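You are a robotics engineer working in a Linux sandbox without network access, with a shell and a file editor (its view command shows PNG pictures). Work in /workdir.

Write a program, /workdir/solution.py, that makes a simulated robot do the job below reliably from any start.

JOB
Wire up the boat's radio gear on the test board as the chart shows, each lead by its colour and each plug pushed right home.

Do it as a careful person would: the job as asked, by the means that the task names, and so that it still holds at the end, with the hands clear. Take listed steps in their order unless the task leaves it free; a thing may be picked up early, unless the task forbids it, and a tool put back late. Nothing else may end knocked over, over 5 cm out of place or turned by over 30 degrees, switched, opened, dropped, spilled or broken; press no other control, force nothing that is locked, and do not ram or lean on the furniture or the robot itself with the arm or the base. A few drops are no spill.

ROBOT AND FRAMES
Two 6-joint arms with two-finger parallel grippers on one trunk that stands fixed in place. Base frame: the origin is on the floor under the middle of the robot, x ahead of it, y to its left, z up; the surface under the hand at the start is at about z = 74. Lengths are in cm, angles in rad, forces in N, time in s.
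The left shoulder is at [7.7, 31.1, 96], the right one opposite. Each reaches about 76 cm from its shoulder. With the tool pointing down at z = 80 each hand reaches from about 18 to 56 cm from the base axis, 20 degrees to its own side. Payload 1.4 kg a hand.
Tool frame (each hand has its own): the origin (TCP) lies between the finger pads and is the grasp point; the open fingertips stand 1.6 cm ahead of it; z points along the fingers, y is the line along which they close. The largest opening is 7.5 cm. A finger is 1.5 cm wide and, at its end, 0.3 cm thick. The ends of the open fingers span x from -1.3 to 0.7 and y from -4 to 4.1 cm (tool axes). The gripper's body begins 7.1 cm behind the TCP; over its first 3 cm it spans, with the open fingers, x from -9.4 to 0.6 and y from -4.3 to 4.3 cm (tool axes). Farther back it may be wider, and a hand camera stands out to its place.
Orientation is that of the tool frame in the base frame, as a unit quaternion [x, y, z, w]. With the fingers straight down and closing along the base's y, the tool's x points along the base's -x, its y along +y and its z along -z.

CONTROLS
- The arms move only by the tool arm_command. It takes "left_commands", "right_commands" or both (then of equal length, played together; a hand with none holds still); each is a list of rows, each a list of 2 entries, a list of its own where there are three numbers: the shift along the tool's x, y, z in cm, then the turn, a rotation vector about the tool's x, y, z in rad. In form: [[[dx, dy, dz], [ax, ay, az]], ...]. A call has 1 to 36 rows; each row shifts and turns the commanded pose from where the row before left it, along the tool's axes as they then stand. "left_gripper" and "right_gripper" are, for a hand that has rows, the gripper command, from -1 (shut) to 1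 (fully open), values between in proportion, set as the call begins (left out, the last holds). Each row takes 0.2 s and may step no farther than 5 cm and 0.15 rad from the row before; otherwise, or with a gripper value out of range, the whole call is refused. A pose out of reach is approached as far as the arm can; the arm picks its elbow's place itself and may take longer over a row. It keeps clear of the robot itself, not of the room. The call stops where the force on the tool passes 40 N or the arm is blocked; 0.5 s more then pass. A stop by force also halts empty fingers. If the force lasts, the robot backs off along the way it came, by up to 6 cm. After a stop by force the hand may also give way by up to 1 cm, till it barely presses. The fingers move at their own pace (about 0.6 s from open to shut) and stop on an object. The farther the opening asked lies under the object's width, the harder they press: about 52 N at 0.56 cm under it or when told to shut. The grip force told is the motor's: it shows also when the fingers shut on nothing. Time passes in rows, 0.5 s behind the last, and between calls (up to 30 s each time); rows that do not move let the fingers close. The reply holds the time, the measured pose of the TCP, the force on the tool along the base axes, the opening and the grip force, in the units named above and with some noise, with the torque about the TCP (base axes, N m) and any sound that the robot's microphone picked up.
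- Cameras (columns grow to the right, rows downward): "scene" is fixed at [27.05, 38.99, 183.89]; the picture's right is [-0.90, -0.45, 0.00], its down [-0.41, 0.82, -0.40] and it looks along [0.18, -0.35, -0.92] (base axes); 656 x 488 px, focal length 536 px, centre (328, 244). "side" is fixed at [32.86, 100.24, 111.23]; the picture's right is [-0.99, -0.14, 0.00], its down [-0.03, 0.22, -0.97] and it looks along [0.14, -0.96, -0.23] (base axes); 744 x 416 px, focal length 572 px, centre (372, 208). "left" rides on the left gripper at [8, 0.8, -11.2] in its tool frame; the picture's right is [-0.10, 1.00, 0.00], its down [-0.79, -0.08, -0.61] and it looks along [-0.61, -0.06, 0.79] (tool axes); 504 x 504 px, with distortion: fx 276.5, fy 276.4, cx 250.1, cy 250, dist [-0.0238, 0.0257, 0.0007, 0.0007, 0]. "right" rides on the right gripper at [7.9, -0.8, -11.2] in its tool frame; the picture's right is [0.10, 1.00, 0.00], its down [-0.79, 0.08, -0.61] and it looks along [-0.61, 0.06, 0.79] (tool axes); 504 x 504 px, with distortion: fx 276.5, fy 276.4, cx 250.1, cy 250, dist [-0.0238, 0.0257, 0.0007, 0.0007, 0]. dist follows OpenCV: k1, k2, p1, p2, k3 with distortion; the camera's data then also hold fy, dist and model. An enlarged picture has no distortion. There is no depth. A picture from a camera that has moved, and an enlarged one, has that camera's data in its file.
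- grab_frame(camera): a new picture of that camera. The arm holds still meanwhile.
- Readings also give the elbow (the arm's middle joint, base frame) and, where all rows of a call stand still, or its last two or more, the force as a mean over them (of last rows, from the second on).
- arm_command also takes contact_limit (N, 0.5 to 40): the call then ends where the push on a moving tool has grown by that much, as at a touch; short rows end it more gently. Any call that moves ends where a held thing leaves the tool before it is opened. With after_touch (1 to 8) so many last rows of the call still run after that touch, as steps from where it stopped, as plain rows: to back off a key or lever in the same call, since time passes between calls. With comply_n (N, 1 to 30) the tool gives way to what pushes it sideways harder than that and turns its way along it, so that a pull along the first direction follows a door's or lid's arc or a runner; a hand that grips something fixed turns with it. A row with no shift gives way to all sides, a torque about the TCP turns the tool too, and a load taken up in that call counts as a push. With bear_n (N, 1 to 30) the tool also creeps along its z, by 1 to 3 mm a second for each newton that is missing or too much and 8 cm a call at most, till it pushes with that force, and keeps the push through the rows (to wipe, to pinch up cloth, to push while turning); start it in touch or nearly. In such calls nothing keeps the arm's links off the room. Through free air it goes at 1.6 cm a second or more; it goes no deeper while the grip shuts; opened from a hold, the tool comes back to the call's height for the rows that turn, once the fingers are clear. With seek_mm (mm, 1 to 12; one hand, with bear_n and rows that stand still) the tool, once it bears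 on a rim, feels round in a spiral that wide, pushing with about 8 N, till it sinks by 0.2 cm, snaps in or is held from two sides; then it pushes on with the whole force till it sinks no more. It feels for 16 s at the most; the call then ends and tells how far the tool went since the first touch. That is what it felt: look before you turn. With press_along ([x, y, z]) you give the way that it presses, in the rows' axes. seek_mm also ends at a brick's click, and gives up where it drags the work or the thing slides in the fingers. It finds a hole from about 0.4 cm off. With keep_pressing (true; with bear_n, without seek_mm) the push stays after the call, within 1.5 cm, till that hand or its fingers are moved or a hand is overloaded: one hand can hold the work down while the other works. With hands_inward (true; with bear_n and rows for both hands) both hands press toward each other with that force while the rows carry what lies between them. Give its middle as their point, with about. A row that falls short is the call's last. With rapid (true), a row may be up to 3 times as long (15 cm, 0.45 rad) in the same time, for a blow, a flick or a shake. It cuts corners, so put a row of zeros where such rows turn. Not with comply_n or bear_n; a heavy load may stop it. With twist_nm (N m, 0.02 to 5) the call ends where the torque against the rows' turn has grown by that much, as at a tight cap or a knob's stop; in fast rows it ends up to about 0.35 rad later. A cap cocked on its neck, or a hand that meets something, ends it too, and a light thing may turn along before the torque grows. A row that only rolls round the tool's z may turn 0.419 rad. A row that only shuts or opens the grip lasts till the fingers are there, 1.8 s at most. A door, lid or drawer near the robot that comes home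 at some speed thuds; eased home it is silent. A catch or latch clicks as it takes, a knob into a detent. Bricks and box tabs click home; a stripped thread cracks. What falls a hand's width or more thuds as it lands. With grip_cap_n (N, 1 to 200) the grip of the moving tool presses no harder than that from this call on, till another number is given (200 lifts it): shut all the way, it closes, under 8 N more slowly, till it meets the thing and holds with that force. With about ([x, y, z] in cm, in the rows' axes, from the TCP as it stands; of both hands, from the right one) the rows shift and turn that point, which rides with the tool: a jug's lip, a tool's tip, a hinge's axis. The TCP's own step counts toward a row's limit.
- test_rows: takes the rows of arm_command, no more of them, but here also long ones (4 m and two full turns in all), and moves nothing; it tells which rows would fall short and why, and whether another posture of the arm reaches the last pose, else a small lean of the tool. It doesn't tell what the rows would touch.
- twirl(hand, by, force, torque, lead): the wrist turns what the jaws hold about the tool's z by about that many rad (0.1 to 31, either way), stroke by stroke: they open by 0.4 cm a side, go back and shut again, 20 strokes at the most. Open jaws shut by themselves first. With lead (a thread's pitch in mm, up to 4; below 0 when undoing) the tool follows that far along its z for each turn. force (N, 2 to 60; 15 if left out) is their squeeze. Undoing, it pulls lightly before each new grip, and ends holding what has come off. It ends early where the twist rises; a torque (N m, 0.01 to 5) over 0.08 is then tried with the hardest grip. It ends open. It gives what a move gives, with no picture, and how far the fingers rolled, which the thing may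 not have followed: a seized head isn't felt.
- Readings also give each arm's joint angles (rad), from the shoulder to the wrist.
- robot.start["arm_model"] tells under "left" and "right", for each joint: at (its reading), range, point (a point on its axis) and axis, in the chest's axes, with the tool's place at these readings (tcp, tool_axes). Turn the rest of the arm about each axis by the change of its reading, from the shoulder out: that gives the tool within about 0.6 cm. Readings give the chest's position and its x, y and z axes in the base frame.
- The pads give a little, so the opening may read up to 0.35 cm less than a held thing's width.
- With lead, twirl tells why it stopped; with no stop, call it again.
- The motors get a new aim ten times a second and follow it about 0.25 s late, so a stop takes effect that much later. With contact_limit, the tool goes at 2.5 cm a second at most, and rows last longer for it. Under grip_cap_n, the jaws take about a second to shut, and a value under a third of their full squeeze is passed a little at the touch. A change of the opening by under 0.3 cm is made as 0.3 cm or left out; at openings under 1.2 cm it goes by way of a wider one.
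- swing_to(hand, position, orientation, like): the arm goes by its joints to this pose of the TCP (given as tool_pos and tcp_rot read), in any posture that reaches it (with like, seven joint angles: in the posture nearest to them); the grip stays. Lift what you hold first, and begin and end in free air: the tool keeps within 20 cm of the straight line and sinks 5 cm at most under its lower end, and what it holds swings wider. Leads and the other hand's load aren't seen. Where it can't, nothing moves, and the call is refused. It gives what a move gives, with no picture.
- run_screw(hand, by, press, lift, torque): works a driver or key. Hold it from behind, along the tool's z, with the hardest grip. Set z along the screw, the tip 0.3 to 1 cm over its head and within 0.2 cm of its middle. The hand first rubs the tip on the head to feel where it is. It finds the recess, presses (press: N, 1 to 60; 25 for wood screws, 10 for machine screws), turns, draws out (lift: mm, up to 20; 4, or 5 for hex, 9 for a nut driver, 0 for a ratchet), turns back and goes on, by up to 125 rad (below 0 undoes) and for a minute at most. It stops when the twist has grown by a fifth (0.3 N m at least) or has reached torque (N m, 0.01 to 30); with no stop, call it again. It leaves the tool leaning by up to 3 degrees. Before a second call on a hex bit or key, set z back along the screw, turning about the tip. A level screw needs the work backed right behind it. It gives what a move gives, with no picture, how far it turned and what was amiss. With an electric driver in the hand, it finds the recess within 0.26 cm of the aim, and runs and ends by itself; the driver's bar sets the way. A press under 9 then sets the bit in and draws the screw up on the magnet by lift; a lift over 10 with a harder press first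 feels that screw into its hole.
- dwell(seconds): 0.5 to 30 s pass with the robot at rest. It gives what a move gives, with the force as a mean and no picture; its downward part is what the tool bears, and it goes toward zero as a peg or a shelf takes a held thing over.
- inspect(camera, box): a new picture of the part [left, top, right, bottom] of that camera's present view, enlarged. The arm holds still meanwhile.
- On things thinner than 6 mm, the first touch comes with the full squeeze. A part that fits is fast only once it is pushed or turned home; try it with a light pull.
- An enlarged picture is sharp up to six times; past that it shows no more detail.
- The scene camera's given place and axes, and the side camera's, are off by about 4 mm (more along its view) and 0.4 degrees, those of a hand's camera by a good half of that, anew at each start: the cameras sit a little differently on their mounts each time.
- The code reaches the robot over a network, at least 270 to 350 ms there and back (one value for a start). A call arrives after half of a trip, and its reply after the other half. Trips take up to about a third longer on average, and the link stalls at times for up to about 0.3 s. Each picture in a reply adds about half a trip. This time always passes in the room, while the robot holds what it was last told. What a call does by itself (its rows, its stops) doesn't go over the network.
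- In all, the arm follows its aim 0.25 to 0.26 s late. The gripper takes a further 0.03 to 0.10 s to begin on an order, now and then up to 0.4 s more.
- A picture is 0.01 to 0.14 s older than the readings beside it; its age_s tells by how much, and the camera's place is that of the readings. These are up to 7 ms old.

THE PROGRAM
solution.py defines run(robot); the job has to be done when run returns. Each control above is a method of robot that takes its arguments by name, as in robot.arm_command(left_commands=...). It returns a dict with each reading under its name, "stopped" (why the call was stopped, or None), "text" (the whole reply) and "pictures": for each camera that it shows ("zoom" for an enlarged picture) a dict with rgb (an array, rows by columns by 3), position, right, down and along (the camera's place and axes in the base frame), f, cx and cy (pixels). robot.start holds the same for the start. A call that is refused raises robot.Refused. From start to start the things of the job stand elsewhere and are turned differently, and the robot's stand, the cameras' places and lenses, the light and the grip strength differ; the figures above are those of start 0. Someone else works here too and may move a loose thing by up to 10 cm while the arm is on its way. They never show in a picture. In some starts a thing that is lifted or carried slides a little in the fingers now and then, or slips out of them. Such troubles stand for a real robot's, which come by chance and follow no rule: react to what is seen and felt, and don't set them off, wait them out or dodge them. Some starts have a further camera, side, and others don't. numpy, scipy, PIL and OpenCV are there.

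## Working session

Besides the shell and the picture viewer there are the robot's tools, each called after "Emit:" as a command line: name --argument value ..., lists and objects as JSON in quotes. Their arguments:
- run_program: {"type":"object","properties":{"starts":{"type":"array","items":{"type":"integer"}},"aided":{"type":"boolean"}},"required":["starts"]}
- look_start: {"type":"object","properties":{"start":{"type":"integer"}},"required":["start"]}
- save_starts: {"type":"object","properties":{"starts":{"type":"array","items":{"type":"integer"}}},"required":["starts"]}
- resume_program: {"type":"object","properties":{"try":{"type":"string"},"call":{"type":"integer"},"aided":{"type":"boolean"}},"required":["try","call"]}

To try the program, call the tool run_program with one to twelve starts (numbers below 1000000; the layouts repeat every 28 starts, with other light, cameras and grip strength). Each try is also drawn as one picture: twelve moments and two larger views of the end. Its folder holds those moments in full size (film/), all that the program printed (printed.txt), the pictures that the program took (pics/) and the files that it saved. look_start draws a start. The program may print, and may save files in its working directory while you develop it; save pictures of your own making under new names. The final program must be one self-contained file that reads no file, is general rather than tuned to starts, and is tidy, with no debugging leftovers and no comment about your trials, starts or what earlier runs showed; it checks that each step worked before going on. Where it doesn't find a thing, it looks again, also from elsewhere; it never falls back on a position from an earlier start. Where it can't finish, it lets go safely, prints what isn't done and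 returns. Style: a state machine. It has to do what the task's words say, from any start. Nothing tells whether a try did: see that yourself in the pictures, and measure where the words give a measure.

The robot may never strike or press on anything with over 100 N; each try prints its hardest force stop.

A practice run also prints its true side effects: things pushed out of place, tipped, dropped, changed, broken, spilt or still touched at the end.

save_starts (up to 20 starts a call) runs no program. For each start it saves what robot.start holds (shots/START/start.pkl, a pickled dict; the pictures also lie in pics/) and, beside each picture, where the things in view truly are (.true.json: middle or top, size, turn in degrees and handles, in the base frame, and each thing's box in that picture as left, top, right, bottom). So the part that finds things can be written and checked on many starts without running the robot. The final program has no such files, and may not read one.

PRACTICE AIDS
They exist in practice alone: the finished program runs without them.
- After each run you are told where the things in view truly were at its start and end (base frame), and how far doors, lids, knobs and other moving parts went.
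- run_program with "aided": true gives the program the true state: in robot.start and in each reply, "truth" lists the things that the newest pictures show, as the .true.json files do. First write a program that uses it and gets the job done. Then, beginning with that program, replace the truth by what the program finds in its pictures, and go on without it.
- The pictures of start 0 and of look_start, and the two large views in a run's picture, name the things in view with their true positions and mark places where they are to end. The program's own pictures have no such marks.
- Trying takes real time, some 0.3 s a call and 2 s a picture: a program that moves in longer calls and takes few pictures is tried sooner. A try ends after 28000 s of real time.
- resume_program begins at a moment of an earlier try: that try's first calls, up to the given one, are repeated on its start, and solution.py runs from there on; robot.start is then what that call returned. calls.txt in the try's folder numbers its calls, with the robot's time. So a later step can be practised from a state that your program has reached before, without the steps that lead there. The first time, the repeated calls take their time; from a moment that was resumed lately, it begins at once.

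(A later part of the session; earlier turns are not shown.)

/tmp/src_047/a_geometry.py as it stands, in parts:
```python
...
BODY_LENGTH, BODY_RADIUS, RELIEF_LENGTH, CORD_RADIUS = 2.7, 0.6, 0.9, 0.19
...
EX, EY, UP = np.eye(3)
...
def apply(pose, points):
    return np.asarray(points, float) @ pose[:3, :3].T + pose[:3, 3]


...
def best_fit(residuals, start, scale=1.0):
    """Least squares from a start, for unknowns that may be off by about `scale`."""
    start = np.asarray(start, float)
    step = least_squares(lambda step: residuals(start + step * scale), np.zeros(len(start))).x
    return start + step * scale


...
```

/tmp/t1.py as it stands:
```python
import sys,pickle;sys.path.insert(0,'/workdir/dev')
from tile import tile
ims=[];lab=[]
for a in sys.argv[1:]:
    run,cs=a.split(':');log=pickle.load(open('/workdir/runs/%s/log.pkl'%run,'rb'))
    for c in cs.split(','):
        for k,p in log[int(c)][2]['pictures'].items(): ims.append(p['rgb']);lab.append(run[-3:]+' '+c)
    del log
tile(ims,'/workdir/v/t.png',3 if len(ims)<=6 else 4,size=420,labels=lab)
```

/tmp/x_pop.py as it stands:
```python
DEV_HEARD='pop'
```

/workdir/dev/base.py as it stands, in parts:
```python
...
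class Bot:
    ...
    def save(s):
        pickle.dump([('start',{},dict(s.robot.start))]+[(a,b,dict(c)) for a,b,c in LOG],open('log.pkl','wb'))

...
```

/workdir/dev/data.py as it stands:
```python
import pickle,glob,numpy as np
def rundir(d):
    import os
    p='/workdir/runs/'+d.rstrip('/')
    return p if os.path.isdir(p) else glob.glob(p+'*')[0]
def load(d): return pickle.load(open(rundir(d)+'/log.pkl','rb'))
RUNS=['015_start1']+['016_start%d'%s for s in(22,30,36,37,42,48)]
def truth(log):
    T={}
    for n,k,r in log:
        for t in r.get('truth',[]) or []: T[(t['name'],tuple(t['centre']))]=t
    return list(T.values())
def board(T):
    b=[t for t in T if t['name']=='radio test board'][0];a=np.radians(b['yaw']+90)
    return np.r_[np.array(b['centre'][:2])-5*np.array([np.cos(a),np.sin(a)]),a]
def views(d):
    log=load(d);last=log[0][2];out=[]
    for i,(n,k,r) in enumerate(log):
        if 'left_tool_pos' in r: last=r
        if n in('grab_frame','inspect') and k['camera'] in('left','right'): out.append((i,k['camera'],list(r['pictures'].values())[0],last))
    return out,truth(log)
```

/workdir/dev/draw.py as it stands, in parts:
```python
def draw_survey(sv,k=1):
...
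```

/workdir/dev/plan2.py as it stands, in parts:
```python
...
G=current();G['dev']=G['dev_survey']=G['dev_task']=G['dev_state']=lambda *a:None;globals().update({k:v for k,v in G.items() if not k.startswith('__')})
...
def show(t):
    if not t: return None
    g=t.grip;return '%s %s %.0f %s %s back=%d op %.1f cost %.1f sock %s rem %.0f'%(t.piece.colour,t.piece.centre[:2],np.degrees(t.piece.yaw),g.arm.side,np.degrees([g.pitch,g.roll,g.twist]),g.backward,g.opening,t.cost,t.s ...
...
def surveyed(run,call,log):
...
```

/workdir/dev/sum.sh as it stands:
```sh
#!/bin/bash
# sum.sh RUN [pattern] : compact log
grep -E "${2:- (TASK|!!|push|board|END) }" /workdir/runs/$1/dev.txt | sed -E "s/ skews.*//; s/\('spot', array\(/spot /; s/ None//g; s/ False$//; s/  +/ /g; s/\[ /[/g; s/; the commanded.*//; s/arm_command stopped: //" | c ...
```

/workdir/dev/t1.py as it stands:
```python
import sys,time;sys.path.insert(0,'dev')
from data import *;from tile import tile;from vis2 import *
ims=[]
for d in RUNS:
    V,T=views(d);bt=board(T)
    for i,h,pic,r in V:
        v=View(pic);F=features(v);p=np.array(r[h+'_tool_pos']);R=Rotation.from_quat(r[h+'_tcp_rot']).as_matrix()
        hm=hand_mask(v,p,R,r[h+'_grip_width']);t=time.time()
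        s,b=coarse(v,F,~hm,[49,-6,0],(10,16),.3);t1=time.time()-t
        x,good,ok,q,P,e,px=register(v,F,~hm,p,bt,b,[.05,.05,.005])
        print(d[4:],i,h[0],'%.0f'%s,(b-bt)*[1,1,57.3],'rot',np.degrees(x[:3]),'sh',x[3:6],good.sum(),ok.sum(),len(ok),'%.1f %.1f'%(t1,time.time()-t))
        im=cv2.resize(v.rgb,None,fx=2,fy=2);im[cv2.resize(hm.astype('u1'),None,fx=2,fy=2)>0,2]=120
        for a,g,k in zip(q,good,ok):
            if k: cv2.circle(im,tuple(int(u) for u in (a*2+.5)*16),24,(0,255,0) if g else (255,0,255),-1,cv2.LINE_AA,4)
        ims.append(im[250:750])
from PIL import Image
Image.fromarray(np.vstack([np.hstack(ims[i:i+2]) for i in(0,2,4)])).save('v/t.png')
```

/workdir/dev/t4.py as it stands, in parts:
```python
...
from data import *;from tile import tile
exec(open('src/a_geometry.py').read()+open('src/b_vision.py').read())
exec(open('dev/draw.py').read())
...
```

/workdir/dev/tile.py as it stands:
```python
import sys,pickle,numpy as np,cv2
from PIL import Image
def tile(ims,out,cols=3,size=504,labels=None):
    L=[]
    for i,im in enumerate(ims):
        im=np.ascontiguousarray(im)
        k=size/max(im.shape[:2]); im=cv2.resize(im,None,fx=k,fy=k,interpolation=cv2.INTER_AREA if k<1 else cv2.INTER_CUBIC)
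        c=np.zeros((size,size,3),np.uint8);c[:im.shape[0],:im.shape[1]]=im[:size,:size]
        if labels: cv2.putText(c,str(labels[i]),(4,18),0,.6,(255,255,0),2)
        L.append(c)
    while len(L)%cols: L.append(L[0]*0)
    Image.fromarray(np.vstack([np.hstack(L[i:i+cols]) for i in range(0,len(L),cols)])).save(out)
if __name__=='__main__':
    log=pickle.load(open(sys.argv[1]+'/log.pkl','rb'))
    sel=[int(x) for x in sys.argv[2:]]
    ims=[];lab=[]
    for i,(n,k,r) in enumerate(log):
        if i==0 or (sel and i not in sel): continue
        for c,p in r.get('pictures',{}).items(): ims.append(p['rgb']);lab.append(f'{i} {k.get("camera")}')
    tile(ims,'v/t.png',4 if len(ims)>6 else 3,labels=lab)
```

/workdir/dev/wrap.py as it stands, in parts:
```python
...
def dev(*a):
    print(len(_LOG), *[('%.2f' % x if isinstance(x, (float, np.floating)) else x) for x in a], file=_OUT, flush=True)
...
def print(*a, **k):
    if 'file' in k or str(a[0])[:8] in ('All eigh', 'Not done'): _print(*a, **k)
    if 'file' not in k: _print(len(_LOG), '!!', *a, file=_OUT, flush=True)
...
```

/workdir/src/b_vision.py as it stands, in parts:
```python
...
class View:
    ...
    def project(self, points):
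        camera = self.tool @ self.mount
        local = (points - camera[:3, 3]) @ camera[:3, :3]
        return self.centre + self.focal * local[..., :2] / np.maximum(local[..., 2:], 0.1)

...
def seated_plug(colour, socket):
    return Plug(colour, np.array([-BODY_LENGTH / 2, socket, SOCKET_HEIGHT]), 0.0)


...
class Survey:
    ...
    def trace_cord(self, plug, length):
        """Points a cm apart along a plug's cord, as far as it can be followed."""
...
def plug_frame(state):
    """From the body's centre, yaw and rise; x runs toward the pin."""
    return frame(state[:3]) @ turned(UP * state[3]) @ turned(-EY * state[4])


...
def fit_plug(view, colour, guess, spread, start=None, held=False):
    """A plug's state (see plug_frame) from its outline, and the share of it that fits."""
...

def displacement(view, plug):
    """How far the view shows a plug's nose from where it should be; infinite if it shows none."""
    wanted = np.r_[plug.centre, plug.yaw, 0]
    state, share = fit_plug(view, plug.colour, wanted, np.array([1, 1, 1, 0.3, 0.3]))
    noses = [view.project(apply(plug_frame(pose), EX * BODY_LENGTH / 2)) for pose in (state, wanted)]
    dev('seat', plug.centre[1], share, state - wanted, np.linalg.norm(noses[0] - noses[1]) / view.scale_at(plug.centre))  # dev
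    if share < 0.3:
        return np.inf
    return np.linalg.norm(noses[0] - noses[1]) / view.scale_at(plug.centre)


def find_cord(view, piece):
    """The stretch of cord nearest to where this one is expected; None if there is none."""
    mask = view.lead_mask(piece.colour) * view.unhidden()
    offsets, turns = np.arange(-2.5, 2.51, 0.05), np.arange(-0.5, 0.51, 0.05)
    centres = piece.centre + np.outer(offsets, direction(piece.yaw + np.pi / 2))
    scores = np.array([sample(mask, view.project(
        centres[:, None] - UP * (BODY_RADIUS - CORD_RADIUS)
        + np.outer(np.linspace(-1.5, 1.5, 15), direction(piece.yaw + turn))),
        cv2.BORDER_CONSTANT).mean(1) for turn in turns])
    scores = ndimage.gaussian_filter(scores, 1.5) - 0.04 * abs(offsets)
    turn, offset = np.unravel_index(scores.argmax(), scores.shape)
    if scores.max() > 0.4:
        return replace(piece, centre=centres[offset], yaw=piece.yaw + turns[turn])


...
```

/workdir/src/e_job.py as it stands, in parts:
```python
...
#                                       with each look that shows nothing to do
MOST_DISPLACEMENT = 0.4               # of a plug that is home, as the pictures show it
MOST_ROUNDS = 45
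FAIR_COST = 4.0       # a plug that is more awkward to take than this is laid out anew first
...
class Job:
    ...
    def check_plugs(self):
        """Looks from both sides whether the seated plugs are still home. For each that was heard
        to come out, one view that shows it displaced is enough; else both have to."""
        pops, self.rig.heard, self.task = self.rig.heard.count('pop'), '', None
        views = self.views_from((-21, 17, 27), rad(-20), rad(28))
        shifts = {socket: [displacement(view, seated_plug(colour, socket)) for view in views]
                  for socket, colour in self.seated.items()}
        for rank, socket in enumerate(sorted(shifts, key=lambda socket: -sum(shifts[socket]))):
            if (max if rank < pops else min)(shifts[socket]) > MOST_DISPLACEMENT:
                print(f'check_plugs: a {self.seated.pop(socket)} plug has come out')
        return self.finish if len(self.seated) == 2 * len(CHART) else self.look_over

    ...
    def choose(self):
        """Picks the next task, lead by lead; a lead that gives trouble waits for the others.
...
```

View /workdir/v/t.png

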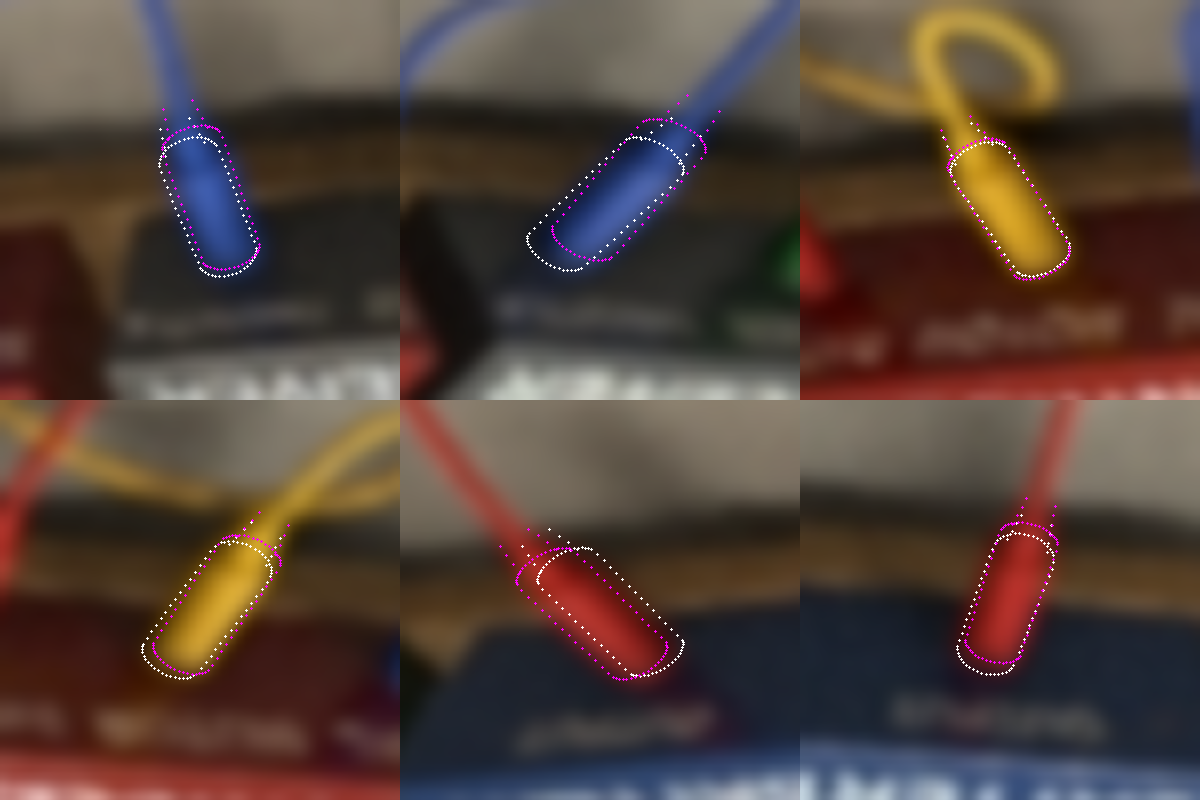

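```bash
cd /workdir; python - <<'E'
def sub(f,a,b):
    s=open(f).read(); assert s.count(a)==1,(f,a,s.count(a)); open(f,'w').write(s.replace(a,b))
V='src/b_vision.py';J='src/e_job.py'
s=open(V).read();a=s.index('def displacement(');b=s.index('def find_cord(')
open(V,'w').write(s[:a]+'''def displacement(views, plug):
    """How far the views show a seated plug's nose from its socket; infinite if none shows it."""
    socket, sightings = plug.centre + EX * BODY_LENGTH / 2, []
    for view in views:
        state, share = fit_plug(view, plug.colour, np.r_[plug.centre, 0, 0],
                                np.array([1, 1, 1, 0.3, 0.3]))
        dev('seat fit', plug.centre[1], share, state - np.r_[plug.centre, 0, 0])  # dev
        if share > 0.35:
            sightings.append((view, view.project(apply(plug_frame(state), EX * BODY_LENGTH / 2))))
    if not sightings:
        return np.inf
    shift = best_fit(lambda shift: np.concatenate(
        [view.project(socket + shift) - pixel for view, pixel in sightings] + [shift / 2]),
        np.zeros(3))
    dev('seat', plug.centre[1], shift, np.linalg.norm(shift))  # dev
    return np.linalg.norm(shift)


'''+s[b:])
sub(J,'''MOST_DISPLACEMENT = 0.4               # of a plug that is home, as the pictures show it
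''','''DISPLACEMENTS = (0.75, 1.2)           # as pictures show them: of a plug that may be out; that is
''')
sub(J,'''        """Looks from both sides whether the seated plugs are still home. For each that was heard
        to come out, one view that shows it displaced is enough; else both have to."""''',
'''        """Looks from both sides whether the seated plugs are still home; where one was heard to
        come out, a small displacement is enough to tell which."""''')
sub(J,'''        shifts = {socket: [displacement(view, seated_plug(colour, socket)) for view in views]
''','''        shifts = {socket: displacement(views, seated_plug(colour, socket))
''')
sub(J,'''sorted(shifts, key=lambda socket: -sum(shifts[socket]))):
            if (max if rank < pops else min)(shifts[socket]) > MOST_DISPLACEMENT:''','''sorted(shifts, key=shifts.get, reverse=True)):
            if shifts[socket] > DISPLACEMENTS[rank >= pops]:''')
E
EXTRA=/tmp/x_pop.py ./build.sh /workdir/runs/047_start172/state373.pkl; python dev/plan3.py red 047_start156:472 047_start156:477 2>&1 | tail; ls runs/047_start156/state*.pkl | tr '\n' ' '
```

```text
047_start156:472 None
047_start156:477 None
runs/047_start156/state0.pkl runs/047_start156/state137.pkl runs/047_start156/state171.pkl runs/047_start156/state208.pkl runs/047_start156/state22.pkl runs/047_start156/state242.pkl runs/047_start156/state276.pkl runs/047_start156/state309.pkl runs/047_start156/state340.pkl runs/047_start156/state443.pkl runs/047_start156/state472.pkl runs/047_start156/state477.pkl runs/047_start156/state482.pkl runs/047_start156/state487.pkl runs/047_start156/state492.pkl runs/047_start156/state497.pkl runs/047_start156/state502.pkl runs/047_start156/state507.pkl runs/047_start156/state61.pkl runs/047_start156/state95.pkl 
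```

```bash
cd /workdir; timeout 500 python dev/plan2.py 047_start156 472 477 482 487 492 497 2>&1 | cut -c1-220; timeout 60 python dev/plan2.py 047_start153 309 2>&1 | cut -c1-220;  ls runs/047_start153/state*.pkl | tr '\n' ' '
```

```text
472 None 0.9s wall -47.1
477 None 0.9s wall -47.5
482 None 1.0s wall -47.0
487 red [-13.2  -3. ] -168 right [20.  0.  0.] back=1 op 3.2 cost 6.7 sock None rem 0 spot [ -7.4 -33. ] -72 summit [] 0.7s wall -48.0
492 red [-13.2  -2.8] -162 right [20.  0.  0.] back=1 op 3.2 cost 6.2 sock None rem 0 spot [ -7.4 -31.6] -72 summit [] 0.8s wall -47.3
497 red [-12.8  -2.8] -162 right [20.  0.  0.] back=1 op 3.2 cost 5.9 sock None rem 0 spot [ -7.4 -31.6] -72 summit [] 0.9s wall -47.5
309 None 0.5s wall -41.9
runs/047_start153/state0.pkl runs/047_start153/state125.pkl runs/047_start153/state161.pkl runs/047_start153/state194.pkl runs/047_start153/state244.pkl runs/047_start153/state25.pkl runs/047_start153/state277.pkl runs/047_start153/state309.pkl runs/047_start153/state314.pkl runs/047_start153/state319.pkl runs/047_start153/state324.pkl runs/047_start153/state336.pkl runs/047_start153/state341.pkl runs/047_start153/state346.pkl runs/047_start153/state351.pkl runs/047_start153/state363.pkl runs/047_start153/state368.pkl runs/047_start153/state373.pkl runs/047_start153/state378.pkl runs/047_start153/state407.pkl runs/047_start153/state432.pkl runs/047_start153/state437.pkl runs/047_start153/state442.pkl runs/047_start153/state447.pkl runs/047_start153/state452.pkl runs/047_start153/state59.pkl runs/047_start153/state94.pkl 
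```

```bash
cd /workdir; cat > /tmp/chain.py <<'E'
import sys;sys.path.insert(0,'/workdir/dev')
from plan2 import *
from plan2 import G
import plan2
run=sys.argv[1];log=load(run);prev=None;ims=[]
S=G['Survey'];init=S.__init__
def f(s,views,seated,board,wall,earlier,span): init(s,views,seated,board,wall,prev,span)
S.__init__=f
for c in map(int,sys.argv[2:]):
    job=surveyed(run,c,log);prev=job.survey;job.choose();print(c,job.blind_looks,[(p.colour,p.centre[:2]) for p in prev.plugs],show(job.task))
    ims.append(np.ascontiguousarray(draw_survey(prev)[40:260,20:520]))
while len(ims)%3: ims.append(ims[0]*0)
from PIL import Image
Image.fromarray(np.vstack([np.hstack(ims[i:i+3]) for i in range(0,len(ims),3)])).save('/workdir/v/t.png')
E
cat dev/draw.py | head -20; python /tmp/chain.py 047_start153 309 314 319 324 336 341 2>&1 | cut -c1-200
```

```text
def draw_survey(sv,k=1):
    pts=map_points(.3);im=np.zeros(pts.shape,np.float32);best=np.zeros(pts.shape[:2])
    for v in sv.views:
        px=v.project(pts);ok=(sample(v.unhidden(),px,cv2.BORDER_CONSTANT)>.99)&(v.scale_at(pts)>best);best[ok]=v.scale_at(pts)[ok];im[ok]=sample(v.rgb,px)[ok]
    im=im.astype('u1')
    for m,c in[(sv.room>0,(255,255,255))]+[(d<0,c) for (h,d),c in zip(sv.obstacles,[(0,255,255),(255,0,255),(255,128,0)])]:
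        cv2.drawContours(im,cv2.findContours(m.astype('u1'),cv2.RETR_LIST,cv2.CHAIN_APPROX_NONE)[0],-1,c,1)
    im=cv2.resize(im,None,fx=k,fy=k)
    def P(p): return tuple(int(a) for a in (((np.asarray(p)[:2]-MAP_ORIGIN)/CELL+.5)*k)[::-1])
    for p in sv.plugs: cv2.circle(im,P(p.centre),9*k,(0,0,0),1);cv2.line(im,P(p.centre+2*direction(p.yaw)),P(p.centre+5*direction(p.yaw)),(0,0,0),1)
    return np.ascontiguousarray(im[::-1,::-1])
309 1 [] None
314 2 [] None
319 3 [] None
324 4 [] None
336 1 [] None
341 2 [] None
```

View /workdir/v/t.png

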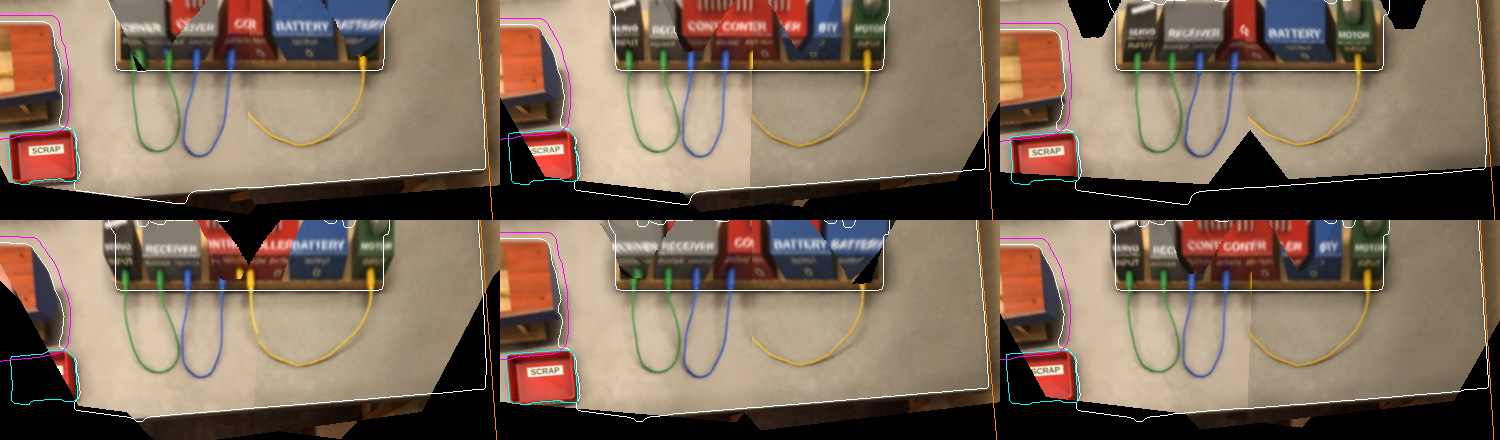

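Emit:
resume_program --try "047_start172" --call 373

```text
start 172: the program ran to its end; ended at 1433 s after 335 calls; force stops 3, the hardest at 132 N; side effects: none; picture: runs/050_start172/film.png
truly, at the start (base frame, cm): green lead middle [53.8, 19.8, 74.2]; green plug middle [35.5, 20.0, 74.6], turned 89.0 degrees; green plug middle [72.1, 19.5, 74.6], turned -91.0 degrees; blue lead middle [37.2, -9.4, 74.2]; blue plug middle [37.9, 8.9, 74.6], turned -2.0 degrees; blue plug middle [36.6, -27.7, 74.6], turned 178.0 degrees; yellow lead middle [31.3, -16.0, 74.2]; yellow plug middle [31.8, 4.6, 74.6], turned -1.0 degrees; yellow plug middle [31.0, -36.5, 74.6], turned 179.0 degrees; red lead middle [53.8, -36.6, 74.2]; red plug middle [35.8, -35.8, 74.6], turned 88.0 degrees; radio test board middle [52.4, -10.2, 80.3], turned -89.0 degrees; scrap tray middle [33.5, 31.0, 75.4], turned -90.0 degrees; wiring chart middle [69.7, -4.7, 87.3], turned -89.0 degrees
truly, at the end (base frame, cm): green lead middle [41.1, 16.8, 81.1]; green plug middle [45.9, 10.5, 77.7], turned -101.0 degrees; green plug middle [47.0, 16.6, 77.7], turned -102.0 degrees; blue lead middle [36.8, 7.1, 76.0]; blue plug middle [43.9, -0.5, 77.7], turned -101.0 degrees; blue plug middle [45.0, 5.5, 77.7], turned -100.0 degrees; yellow lead middle [32.1, -15.5, 75.9]; yellow plug middle [42.8, -5.4, 77.7], turned -101.0 degrees; yellow plug middle [38.3, -29.0, 78.8], turned 80.0 degrees; red lead middle [32.1, -12.5, 76.0]; red plug middle [41.8, -10.3, 77.7], turned -100.0 degrees; red plug middle [40.2, -19.0, 77.7], turned 80.0 degrees; scrap tray middle [33.5, 31.0, 75.4], turned -90.0 degrees; motor clamp middle [31.8, 47.0, 74.5], turned -95.0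 degrees; thumb nut middle [37.3, 47.0, 74.8], turned 0.0 degrees; launch hull middle [47.0, 45.0, 79.0], turned -90.0 degrees
Not done: yellow (1 not home), green (1 not home)
```

```bash
cd /workdir; W=175 bash dev/sum.sh 050_start172 ' (TASK|!!|END|STOPPED|heard|plugs|seat|view) ' | grep -v ' view .* 0\.[78]' | head -120
```

```text
5 seat fit 5.80 0.87 [1.8 -1.08 -1.8 0.05 0.13]
5 seat fit 5.80 0.67 [-0.77 -0.14 0.33 -0.04 0.16]
5 seat 5.80 [-0.41 0.08 0.3 ] 0.51
5 seat fit 23.20 0.80 [1.53 0.22 -1.49 -0.01 0.08]
5 seat fit 23.20 0.76 [2.43 4.13 -2.43 0.09 0.1 ]
5 seat 23.20 [-0.46 0.15 0.41] 0.64
5 seat fit 17.00 0.86 [2.65 -0.36 -2.41 0.02 0.1 ]
5 seat fit 17.00 0.68 [-0.5 0.73 -0.28 0.05 0.13]
5 seat 17.00 [-0.81 0.2 0.6 ] 1.02
5 seat fit 12.00 0.84 [1.66 -0.55 -1.55 0.04 0.13]
5 seat fit 12.00 0.68 [-1.4 -0.9 1.03 -0.01 0.13]
5 seat 12.00 [-0.36 0.13 0.35] 0.52
5 seat fit 0.80 0.87 [-1.25 0.64 1.24 0.08 0.08]
5 seat fit 0.80 0.82 [0.01 0.15 -0.04 -0.01 0.18]
5 seat 0.80 [-0.17 0.02 0.35] 0.39
5 seat fit -22.65 0.86 [0.63 -2.12 -0.19 -0.14 0.1 ]
5 seat fit -22.65 0.87 [-2.05 -0.56 1.99 -0.03 0.21]
5 seat -22.65 [-0.56 -0.67 0.92] 1.27
5 !! check_plugs: a yellow plug has come out
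5 !! check_plugs: a green plug has come out
10 plugs r(-16.8,-38.6,-78|1.30) r(-15.8,-3.6,96|1.29) seated [5.8, 23.2, 12.0, 0.8]
10 TASK green [-4.12 17.02] -9.00 left [15. 0. 0.] False 3.20 cost 7.48 socket spot [-15.9 , 2.85]), -120) [[-3.0, 23.0, 7.0]] 3.25
18 !! take: the fingers have not got it alone (opening 1.04 cm)
25 plugs r(-17.0,-38.8,-84|1.30) r(-15.8,-3.6,96|1.30) seated [5.8, 23.2, 12.0, 0.8]
25 TASK green [-3.71 16.72] -16.00 right [30. 0. 0.] False 3.20 cost 10.70 socket spot [-12.9 , 29.15]), 60) [[-3.0, 23.0, 7.0]] 3.25
37 !! take: the fingers have not got it alone (opening 0.52 cm)
44 plugs r(-17.4,-38.8,-84|1.30) r(-16.0,-3.4,96|1.29) seated [5.8, 23.2, 12.0, 0.8]
44 TASK green [-3.41 17. ] -12.00 left [30. 0. 0.] False 3.20 cost 12.49 socket spot [-14.67, 4.59]), -84) [[-3.0, 23.0, 7.0]] 3.25
54 !! take: the fingers have not got it alone (opening 0.99 cm)
61 plugs r(-17.0,-38.8,-84|1.30) r(-15.8,-3.6,96|1.29) seated [5.8, 23.2, 12.0, 0.8]
61 TASK green [-15.44 17.83] -28.00 left [15. 0. 0.] False 3.20 cost 14.32 socket spot [-7.83, 16.4 ]), -108) [[-0.0, 23.0, 19.0]] 15.25
90 plugs r(-16.8,-38.8,-84|1.29) r(-15.8,-3.6,96|1.29) seated [5.8, 23.2, 12.0, 0.8]
90 TASK yellow [-4.02 -22.01] -25.00 right [30. 0. 0.] False 3.20 cost 7.22 socket spot [-7.3 , -27.61]), -72) [[-3.0, 1.0, 9.0]] 5.25
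100 !! take: the fingers have not got it alone (opening 0.45 cm)
107 plugs r(-17.2,-38.8,-78|1.30) r(-15.8,-3.4,96|1.26) seated [5.8, 23.2, 12.0, 0.8]
107 TASK yellow [-9.3 -18.84] -25.00 right [15. 0. 0.] False 3.20 cost 9.59 socket spot [-8.78, -21.64]), -72) [[-1.0, 1.0, 15.0]] 11.25
120 STOPPED arm_command stopped in row 3 (right hand): the force on the tool passed its limit at 40 N (the readings are from after the stop)
120 !! lay_down: stopped in row 3 (right hand): the force on the tool passed its limit at 40 N (the readings are from after the stop)
122 TASK yellow [-12.35 -20.21] -29.00 right [15. 0. 0.] False 3.20 cost 0 socket spot [-9.94, -20.19]), -28) ()
123 !! lay_down: the lead is caught
130 plugs r(-9.2,-42.0,-72|1.30) r(-12.4,-6.4,102|1.28) seated [5.8, 23.2, 12.0, 0.8]
130 TASK yellow [-3.53 -24.14] 0.00 right [30. 0. 0.] False 3.20 cost 12.25 socket spot [-7.3 , -27.61]), -72) [[-3.0, 1.0, 9.0]] 5.25
139 !! take: the fingers have not got it alone (opening 0.86 cm)
146 plugs r(-9.0,-41.6,-72|1.30) r(-12.4,-6.4,108|1.25) seated [5.8, 23.2, 12.0, 0.8]
146 TASK yellow [-9.82 -21.54] -51.00 right [15. 0. -24.] True 3.20 cost 13.35 socket spot [-7.11, -18.26]), -84) [[-1.0, 1.0, 17.0]] 13.25
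151 !! hover: the yellow cord is not where it was
158 plugs r(-9.0,-41.2,-72|1.30) r(-12.2,-6.6,102|1.26) seated [5.8, 23.2, 12.0, 0.8]
158 TASK red [-12.2 -6.6] 102.00 right [35. 0. 0.] False 2.40 cost 3.85 socket -4.20 ()
185 heard snap
194 plugs r(-12.4,-29.2,-72|1.30) seated [5.8, 23.2, 12.0, 0.8, -4.2]
194 TASK red [-12.4 -29.2] -72.00 right [35. 0. 0.] False 3.20 cost 0.10 socket -13.05 ()
218 heard snap
227 plugs seated [5.8, 23.2, 12.0, 0.8, -4.2, -13.05]
227 TASK green [-9.69 20.63] -69.00 left [15. 0. 0.] False 3.20 cost 20.27 socket spot [-6.76, 19.81]), -108) [[-6.0, 23.0, 12.0]] 25.25
254 plugs seated [5.8, 23.2, 12.0, 0.8, -4.2, -13.05]
254 TASK green [-2.05 16.4 ] -14.00 left [30. 0. 12.] False 3.20 cost 30.18 socket spot [-7.01, 19.05]), -108) [[-5.0, 23.0, 13.0]] 24.25
263 STOPPED arm_command stopped in row 7 (left hand): the force on the tool passed its limit at 40 N (the readings are from after the stop)
263 !! descend: stopped in row 7 (left hand): the force on the tool passed its limit at 40 N (the readings are from after the stop)
270 plugs g(-0.2,21.4,168|0.96) seated [5.8, 23.2, 12.0, 0.8, -4.2, -13.05]
270 TASK yellow [-9.96 -20.78] -64.00 right [15. 0. -12.] True 3.20 cost 16.47 socket spot [-7.11, -19.66]), -84) [[-1.0, 1.0, 17.0]] 13.25
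285 !! lay_down: the lead is caught
286 TASK yellow [-7.89 -11.58] -84.00 right [15. 0. 0.] True 3.20 cost 0 socket spot [-9.91, -20.75]), -82) ()
287 STOPPED arm_command stopped in row 3 (right hand): the force on the tool passed its limit at 132 N (the readings are from after the stop)
287 !! lay_down: stopped in row 3 (right hand): the force on the tool passed its limit at 132 N (the readings are from after the stop)
294 plugs g(-0.2,20.6,-162|0.95) seated [5.8, 23.2, 12.0, 0.8, -4.2, -13.05]
294 TASK green [-8.15 20.31] -75.00 left [15. 0. -12.] True 3.20 cost 28.69 socket spot [-4.9 , 20.88]), -120) [[-6.0, 23.0, 10.0]] 27.25
319 plugs seated [5.8, 23.2, 12.0, 0.8, -4.2, -13.05]
319 TASK yellow [-6.75 -18.85] -20.00 left [30. 0. -12.] False 3.20 cost 17.18 socket spot [-8.29, -20.36]), -72) [[-2.0, 1.0, 13.0]] 9.25
324 !! hover: the yellow cord is not where it was
331 plugs seated [5.8, 23.2, 12.0, 0.8, -4.2, -13.05]
335 !! Not done: yellow (1 not home), green (1 not home)
335 END real 2473
```

```bash
cd /workdir; grep -E '^(11[2-9]|12[0-4]|27[6-9]|28[0-9]) (tow|laid|shut|down|hover|==|!!)' runs/050_start172/dev.txt | cut -c1-120; python - <<'E'
import pickle,numpy as np
L=pickle.load(open('/workdir/runs/050_start172/log.pkl','rb'))
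for i in (119,120,121,122,123,284,285,286,287,288,289):
    n,k,r=L[i];print(i,n,r.get('right_tool_pos'),r.get('right_contact_force'),r.get('right_grip_width'),len(k.get('right_commands',[])),np.round(np.sum([c[0] for c in k.get('right_commands',[])],0),1))
E
ls runs/050_start172/film; python /tmp/t1.py 050_start172:4,5,112,275,293,294
```

```text
112 == descend real 1575 t 1002.90
115 down [-0.08  0.01 -0.63] [0.6, -0.8, 4.9]
116 down [-0.08 -0.01 -0.67] [-0.6, 0.8, 8.5]
116 == take real 1584 t 1013.20
117 shut [ 0.04 -0.02 -0.68] 0.00
119 == lay_down real 1598 t 1017.00
120 !! lay_down: arm_command stopped: stopped in row 3 (right hand): the force on the tool passed its limit at 40 N (the
120 == recover real 1605 t 1019.20
122 == lay_down real 1613 t 1021.40
123 tow 3.74 [-13. -20.   8.] [0.4, 1.1, -9.3]
123 !! lay_down: the lead is caught
123 == recover real 1618 t 1023.00
278 down [-0.04  0.   -0.44] [1.8, -2.1, 3.8]
279 down [-0.03 -0.02 -0.49] [-1.3, -2.3, 12.0]
279 == take real 2223 t 1331.20
280 shut [-1.29 -0.18 -0.61] 0.15
282 == lay_down real 2237 t 1335.10
283 tow 1.22 [-11. -18.   9.] [1.1, -0.8, -3.1]
284 tow 2.33 [ -8. -16.  12.] [0.0, -3.0, -4.8]
285 tow 4.24 [ -7. -12.  13.] [-3.6, -6.4, -6.4]
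285 !! lay_down: the lead is caught
285 == recover real 2258 t 1340.00
286 == lay_down real 2266 t 1341.60
287 !! lay_down: arm_command stopped: stopped in row 3 (right hand): the force on the tool passed its limit at 132 N (th
287 == recover real 2276 t 1343.80
289 == look_over real 2292 t 1347.50
119 inspect None None None 0 0.0
120 arm_command [37.67, -30.92, 80.18] [-0.9, -0.9, -4.5] 0.0 3 [ 1.8  0.1 -5.4]
121 inspect None None None 0 0.0
122 arm_command [37.89, -30.95, 80.18] [-0.8, -0.1, -3.2] 0.0 4 [-0.1 -0.  -0.3]
123 arm_command [37.13, -30.88, 82.05] [0.4, 1.1, -9.3] 0.0 3 [-1.2 -0.3 -5.1]
284 arm_command [36.06, -24.62, 86.29] [0.0, -3.0, -4.8] 0.11 3 [-4.6 -2.6 -1.6]
285 arm_command [37.09, -21.1, 87.4] [-3.6, -6.4, -6.4] 0.1 3 [-5.2 -3.9 -0.5]
286 arm_command [36.64, -20.61, 87.51] [-3.2, -6.2, -4.8] 0.1 4 [-0. -0. -0.]
287 arm_command [36.38, -20.05, 85.51] [-0.1, -1.4, -1.1] 0.0 3 [-0.1  0.6  1.8]
288 arm_command [36.17, -20.23, 85.5] [-1.3, -1.3, -0.9] 2.81 4 [0. 0. 0.]
289 arm_command [34.71, -21.17, 88.08] [-0.4, -3.0, -5.5] 2.81 5 [-0.9  0.2 -4.8]
00_0s.png
01_50s.png
02_88s.png
03_161s.png
04_227s.png
05_352s.png
06_490s.png
07_718s.png
08_838s.png
09_1035s.png
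10_1220s.png
11_1433s.png
```

View /workdir/v/t.png

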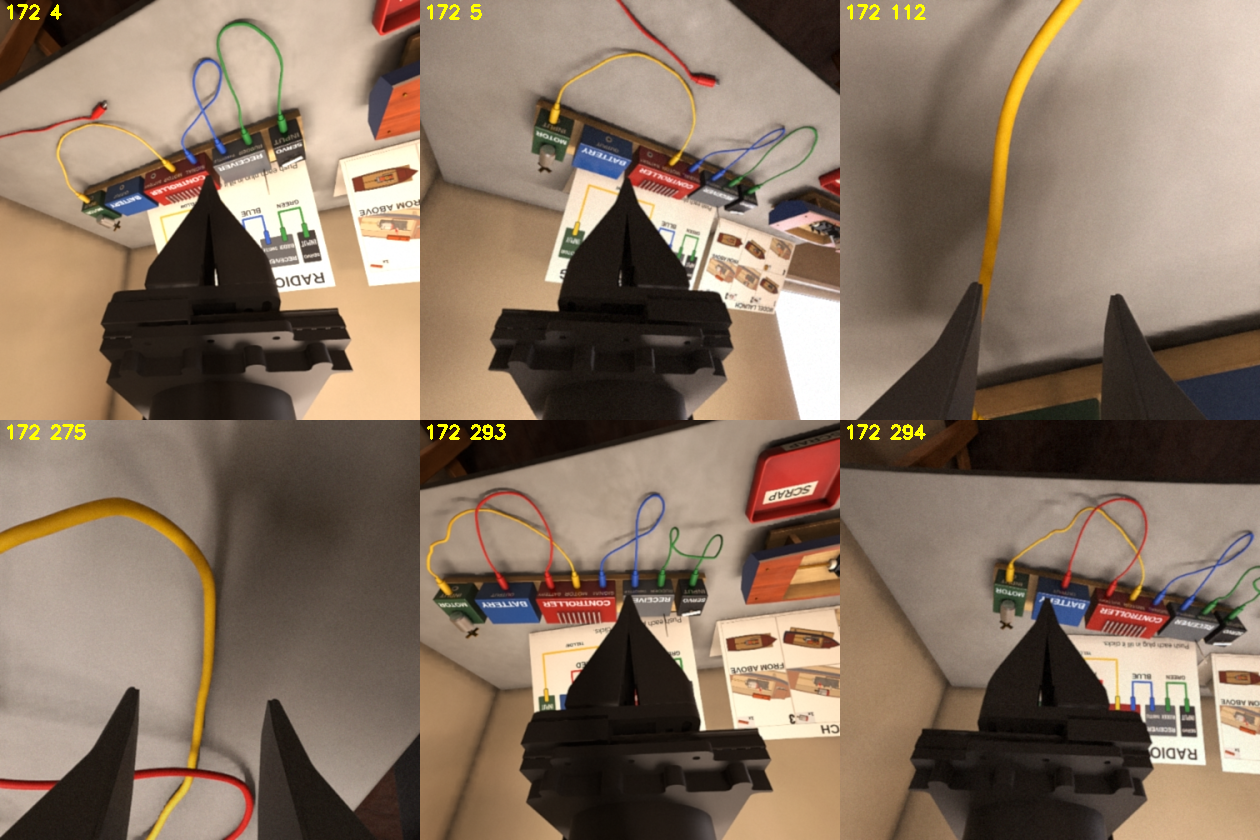

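```bash
cd /workdir; echo "cord tasks:"; grep -E ' TASK ' runs/04[2347]*/dev.txt | grep -v 'None$' | sed -E 's/runs\///; s/\/dev.txt//; s/  +/ /g' | awk '{print $1,$3,$NF}' | tr '\n' ';'; echo; echo stops:; grep -h -E 'STOPPED' runs/04[2347]*/dev.txt | sed -E 's/^[0-9]+ //; s/row [0-9]+//; s/\(the readings.*//; s/; the commanded.*//' | sort | uniq -c | sort -rn | head -20; echo; grep -E ' !! ' runs/04[2347]*/dev.txt | sed -E 's/.*!! //; s/\(.*//; s/row [0-9]+//' | sort | uniq -c | sort -rn | head -30
cat > /tmp/pass.py <<'E'
import sys;sys.path.insert(0,'/workdir/dev')
from plan2 import *
from plan2 import G
R={}
for d in sorted(glob.glob('/workdir/runs/04[2347]*')):
    if os.path.exists(d+'/state0.pkl'): R[int(d.split('start')[1])%28]=d.split('/')[-1]
for k in sorted(R):
    job=surveyed(R[k],0,load(R[k]));out='%2d'%k
    for col in('red','green'):
        L=G['Lead'](job.survey,job.rig,col);p=min(L.plugs,key=lambda p:p.centre[0]);c=job.survey.trace_cord(p,32);c2=c[(c[:,0]>-1.5)&(c[:,0]<10)]
        out+=' | %s (%.0f,%.0f) end (%.0f,%.1f) min %.1f'%(col[0],*p.centre[:2],*c[-1,:2],abs(c2[:,1]).min() if len(c2) else 99)
    print(out,flush=True)
E
python /tmp/pass.py
```

```text
cord tasks:
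042_start104:410 green 15.25;042_start107:490 green 7.25;042_start108:241 yellow 4.25;042_start108:265 yellow 4.25;042_start110:161 green 10.25;042_start110:184 green 14.25;042_start110:209 green 12.25;042_start110:221 green 12.25;043_start112:239 yellow 8.25;043_start130:274 yellow 6.25;043_start130:286 yellow 6.25;043_start130:303 yellow 6.25;043_start137:158 green 10.25;043_start137:182 green 6.25;043_start137:199 green 4.25;044_start141:273 yellow 8.25;044_start143:132 green 20.25;044_start144:431 green 8.25;044_start144:450 green 8.25;044_start144:474 green 3.25;044_start149:287 yellow 9.25;044_start149:303 yellow 9.25;044_start149:320 yellow 10.25;047_start153:383 red 4.25;047_start153:412 red 8.25;047_start154:404 red 20.25;047_start154:432 red 11.25;047_start154:444 red 18.25;047_start154:473 red 7.25;047_start154:485 red 10.25;047_start156:448 red 20.25;047_start164:282 yellow 6.25;047_start169:314 yellow 10.25;047_start169:380 red 3.25;047_start174:257 blue 7.25;047_start174:269 blue 7.25;
stops:
     17 STOPPED arm_command stopped in  (right hand): the arm was blocked (hand on something outside)
     17 STOPPED arm_command stopped in  (left hand): the force on the tool passed its limit at 40 N 
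      9 STOPPED arm_command stopped in  (left hand): the arm was blocked (hand on something outside)
      3 STOPPED arm_command stopped in  (right hand): the force on the tool passed its limit at 40 N 
      3 STOPPED arm_command stopped in  (right hand): the arm was blocked
      1 STOPPED arm_command stopped in  (right hand): the force on the tool passed its limit at 48 N 
      1 STOPPED arm_command stopped in  (left hand): the held thing left the tool
      1 STOPPED arm_command stopped in  (left hand): the force on the tool passed its limit at 45 N 

     34 All eight plugs are home.
      8 take: the plug does not show between the fingers
      8 take: the fingers have not got it alone 
      6 take: the plug sits badly in the fingers
      5 look_over: swing_to was refused: it found no way there; nothing moved
      4 push_home: the board gives way
      4 line_up: the pin does not come to rest before its socket
      4 lay_down: the lead is caught
      4 Not done: red 
      3 take: the green plug is not where it was
      3 approach: the plug sits badly in the fingers
      2 take: the green cord is not where it was
      2 take: arm_command stopped: stopped in  
      2 push_home: the blue plug does not go home
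      2 lay_down: arm_command stopped: stopped in  
      2 hover: the red plug is not where it was
      2 hover: the red cord is not where it was
      2 approach: the socket does not show
      2 Not done: green 
      1 take: the yellow cord is not where it was
      1 steady_board: arm_command stopped: stopped in  
      1 sight_board: the plug sits badly in the fingers
      1 push_home: the red plug does not go home
      1 push_home: the green plug does not go home
      1 lay_down: the hand does not get to the spot
      1 hover: the blue cord is not where it was
      1 descend: arm_command stopped: stopped in  
 0 | r (-17,-27) end (14,-37.7) min 32.5 | g (-10,30) end (-5,28.8) min 99.0
 1 | r (-23,-26) end (1,-33.2) min 32.8 | g (-11,38) end (-2,34.2) min 99.0
 2 | r (-13,-38) end (19,-33.5) min 34.4 | g (-6,33) end (5,30.7) min 30.7
 3 | r (-9,-33) end (13,-26.6) min 27.2 | g (-9,30) end (-1,30.2) min 30.2
 4 | r (-12,-26) end (1,-27.3) min 27.1 | g (-12,31) end (0,29.6) min 29.6
 5 | r (-10,-30) end (9,-26.8) min 26.8 | g (-18,27) end (-11,27.6) min 99.0
 6 | r (-23,-33) end (4,-31.4) min 31.4 | g (-5,30) end (2,28.5) min 28.5
 7 | r (-15,-26) end (18,-31.5) min 28.9 | g (-12,29) end (7,31.6) min 29.5
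 8 | r (-6,-33) end (26,-26.3) min 30.1 | g (-14,24) end (-2,26.2) min 99.0
 9 | r (-12,-32) end (12,-28.4) min 29.0 | g (-11,29) end (14,30.0) min 28.2
10 | r (-15,-36) end (17,-31.5) min 31.7 | g (-23,31) end (5,31.8) min 31.3
11 | r (-13,-35) end (19,-28.3) min 29.5 | g (-19,31) end (9,34.1) min 32.5
12 | r (-8,-32) end (25,-31.8) min 31.6 | g (-14,30) end (-3,29.3) min 99.0
13 | r (-7,-33) end (6,-34.8) min 33.1 | g (-21,30) end (-6,29.3) min 99.0
14 | r (-1,-43) end (19,-33.0) min 38.9 | g (-19,23) end (-2,26.9) min 99.0
15 | r (-12,-32) end (9,-32.6) min 32.5 | g (-22,33) end (4,35.1) min 34.3
16 | r (-8,-31) end (7,-27.2) min 27.2 | g (-11,26) end (-1,26.7) min 26.7
17 | r (-6,-30) end (27,-34.2) min 31.3 | g (-15,29) end (3,28.3) min 27.6
18 | r (-16,-36) end (11,-31.2) min 31.6 | g (-20,28) end (-1,30.6) min 30.6
19 | r (-6,-32) end (14,-32.2) min 31.9 | g (-7,32) end (-2,31.4) min 99.0
20 | r (-11,-35) end (-2,-35.1) min 99.0 | g (-10,29) end (3,27.7) min 27.7
21 | r (-6,-29) end (26,-21.6) min 26.2 | g (-20,31) end (13,35.2) min 33.8
22 | r (-4,-30) end (11,-27.2) min 27.9 | g (-16,22) end (-9,23.5) min 99.0
23 | r (-15,-31) end (18,-29.6) min 29.1 | g (-10,32) end (2,30.1) min 30.1
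24 | r (-10,-25) end (4,-27.5) min 26.4 | g (-7,35) end (8,31.8) min 31.8
25 | r (-16,-34) end (17,-37.6) min 35.3 | g (-6,24) end (-1,24.2) min 24.2
26 | r (-16,-32) end (17,-35.4) min 33.6 | g (-4,35) end (8,32.7) min 32.7
27 | r (-15,-30) end (18,-28.2) min 28.0 | g (-20,25) end (-6,26.7) min 99.0
```

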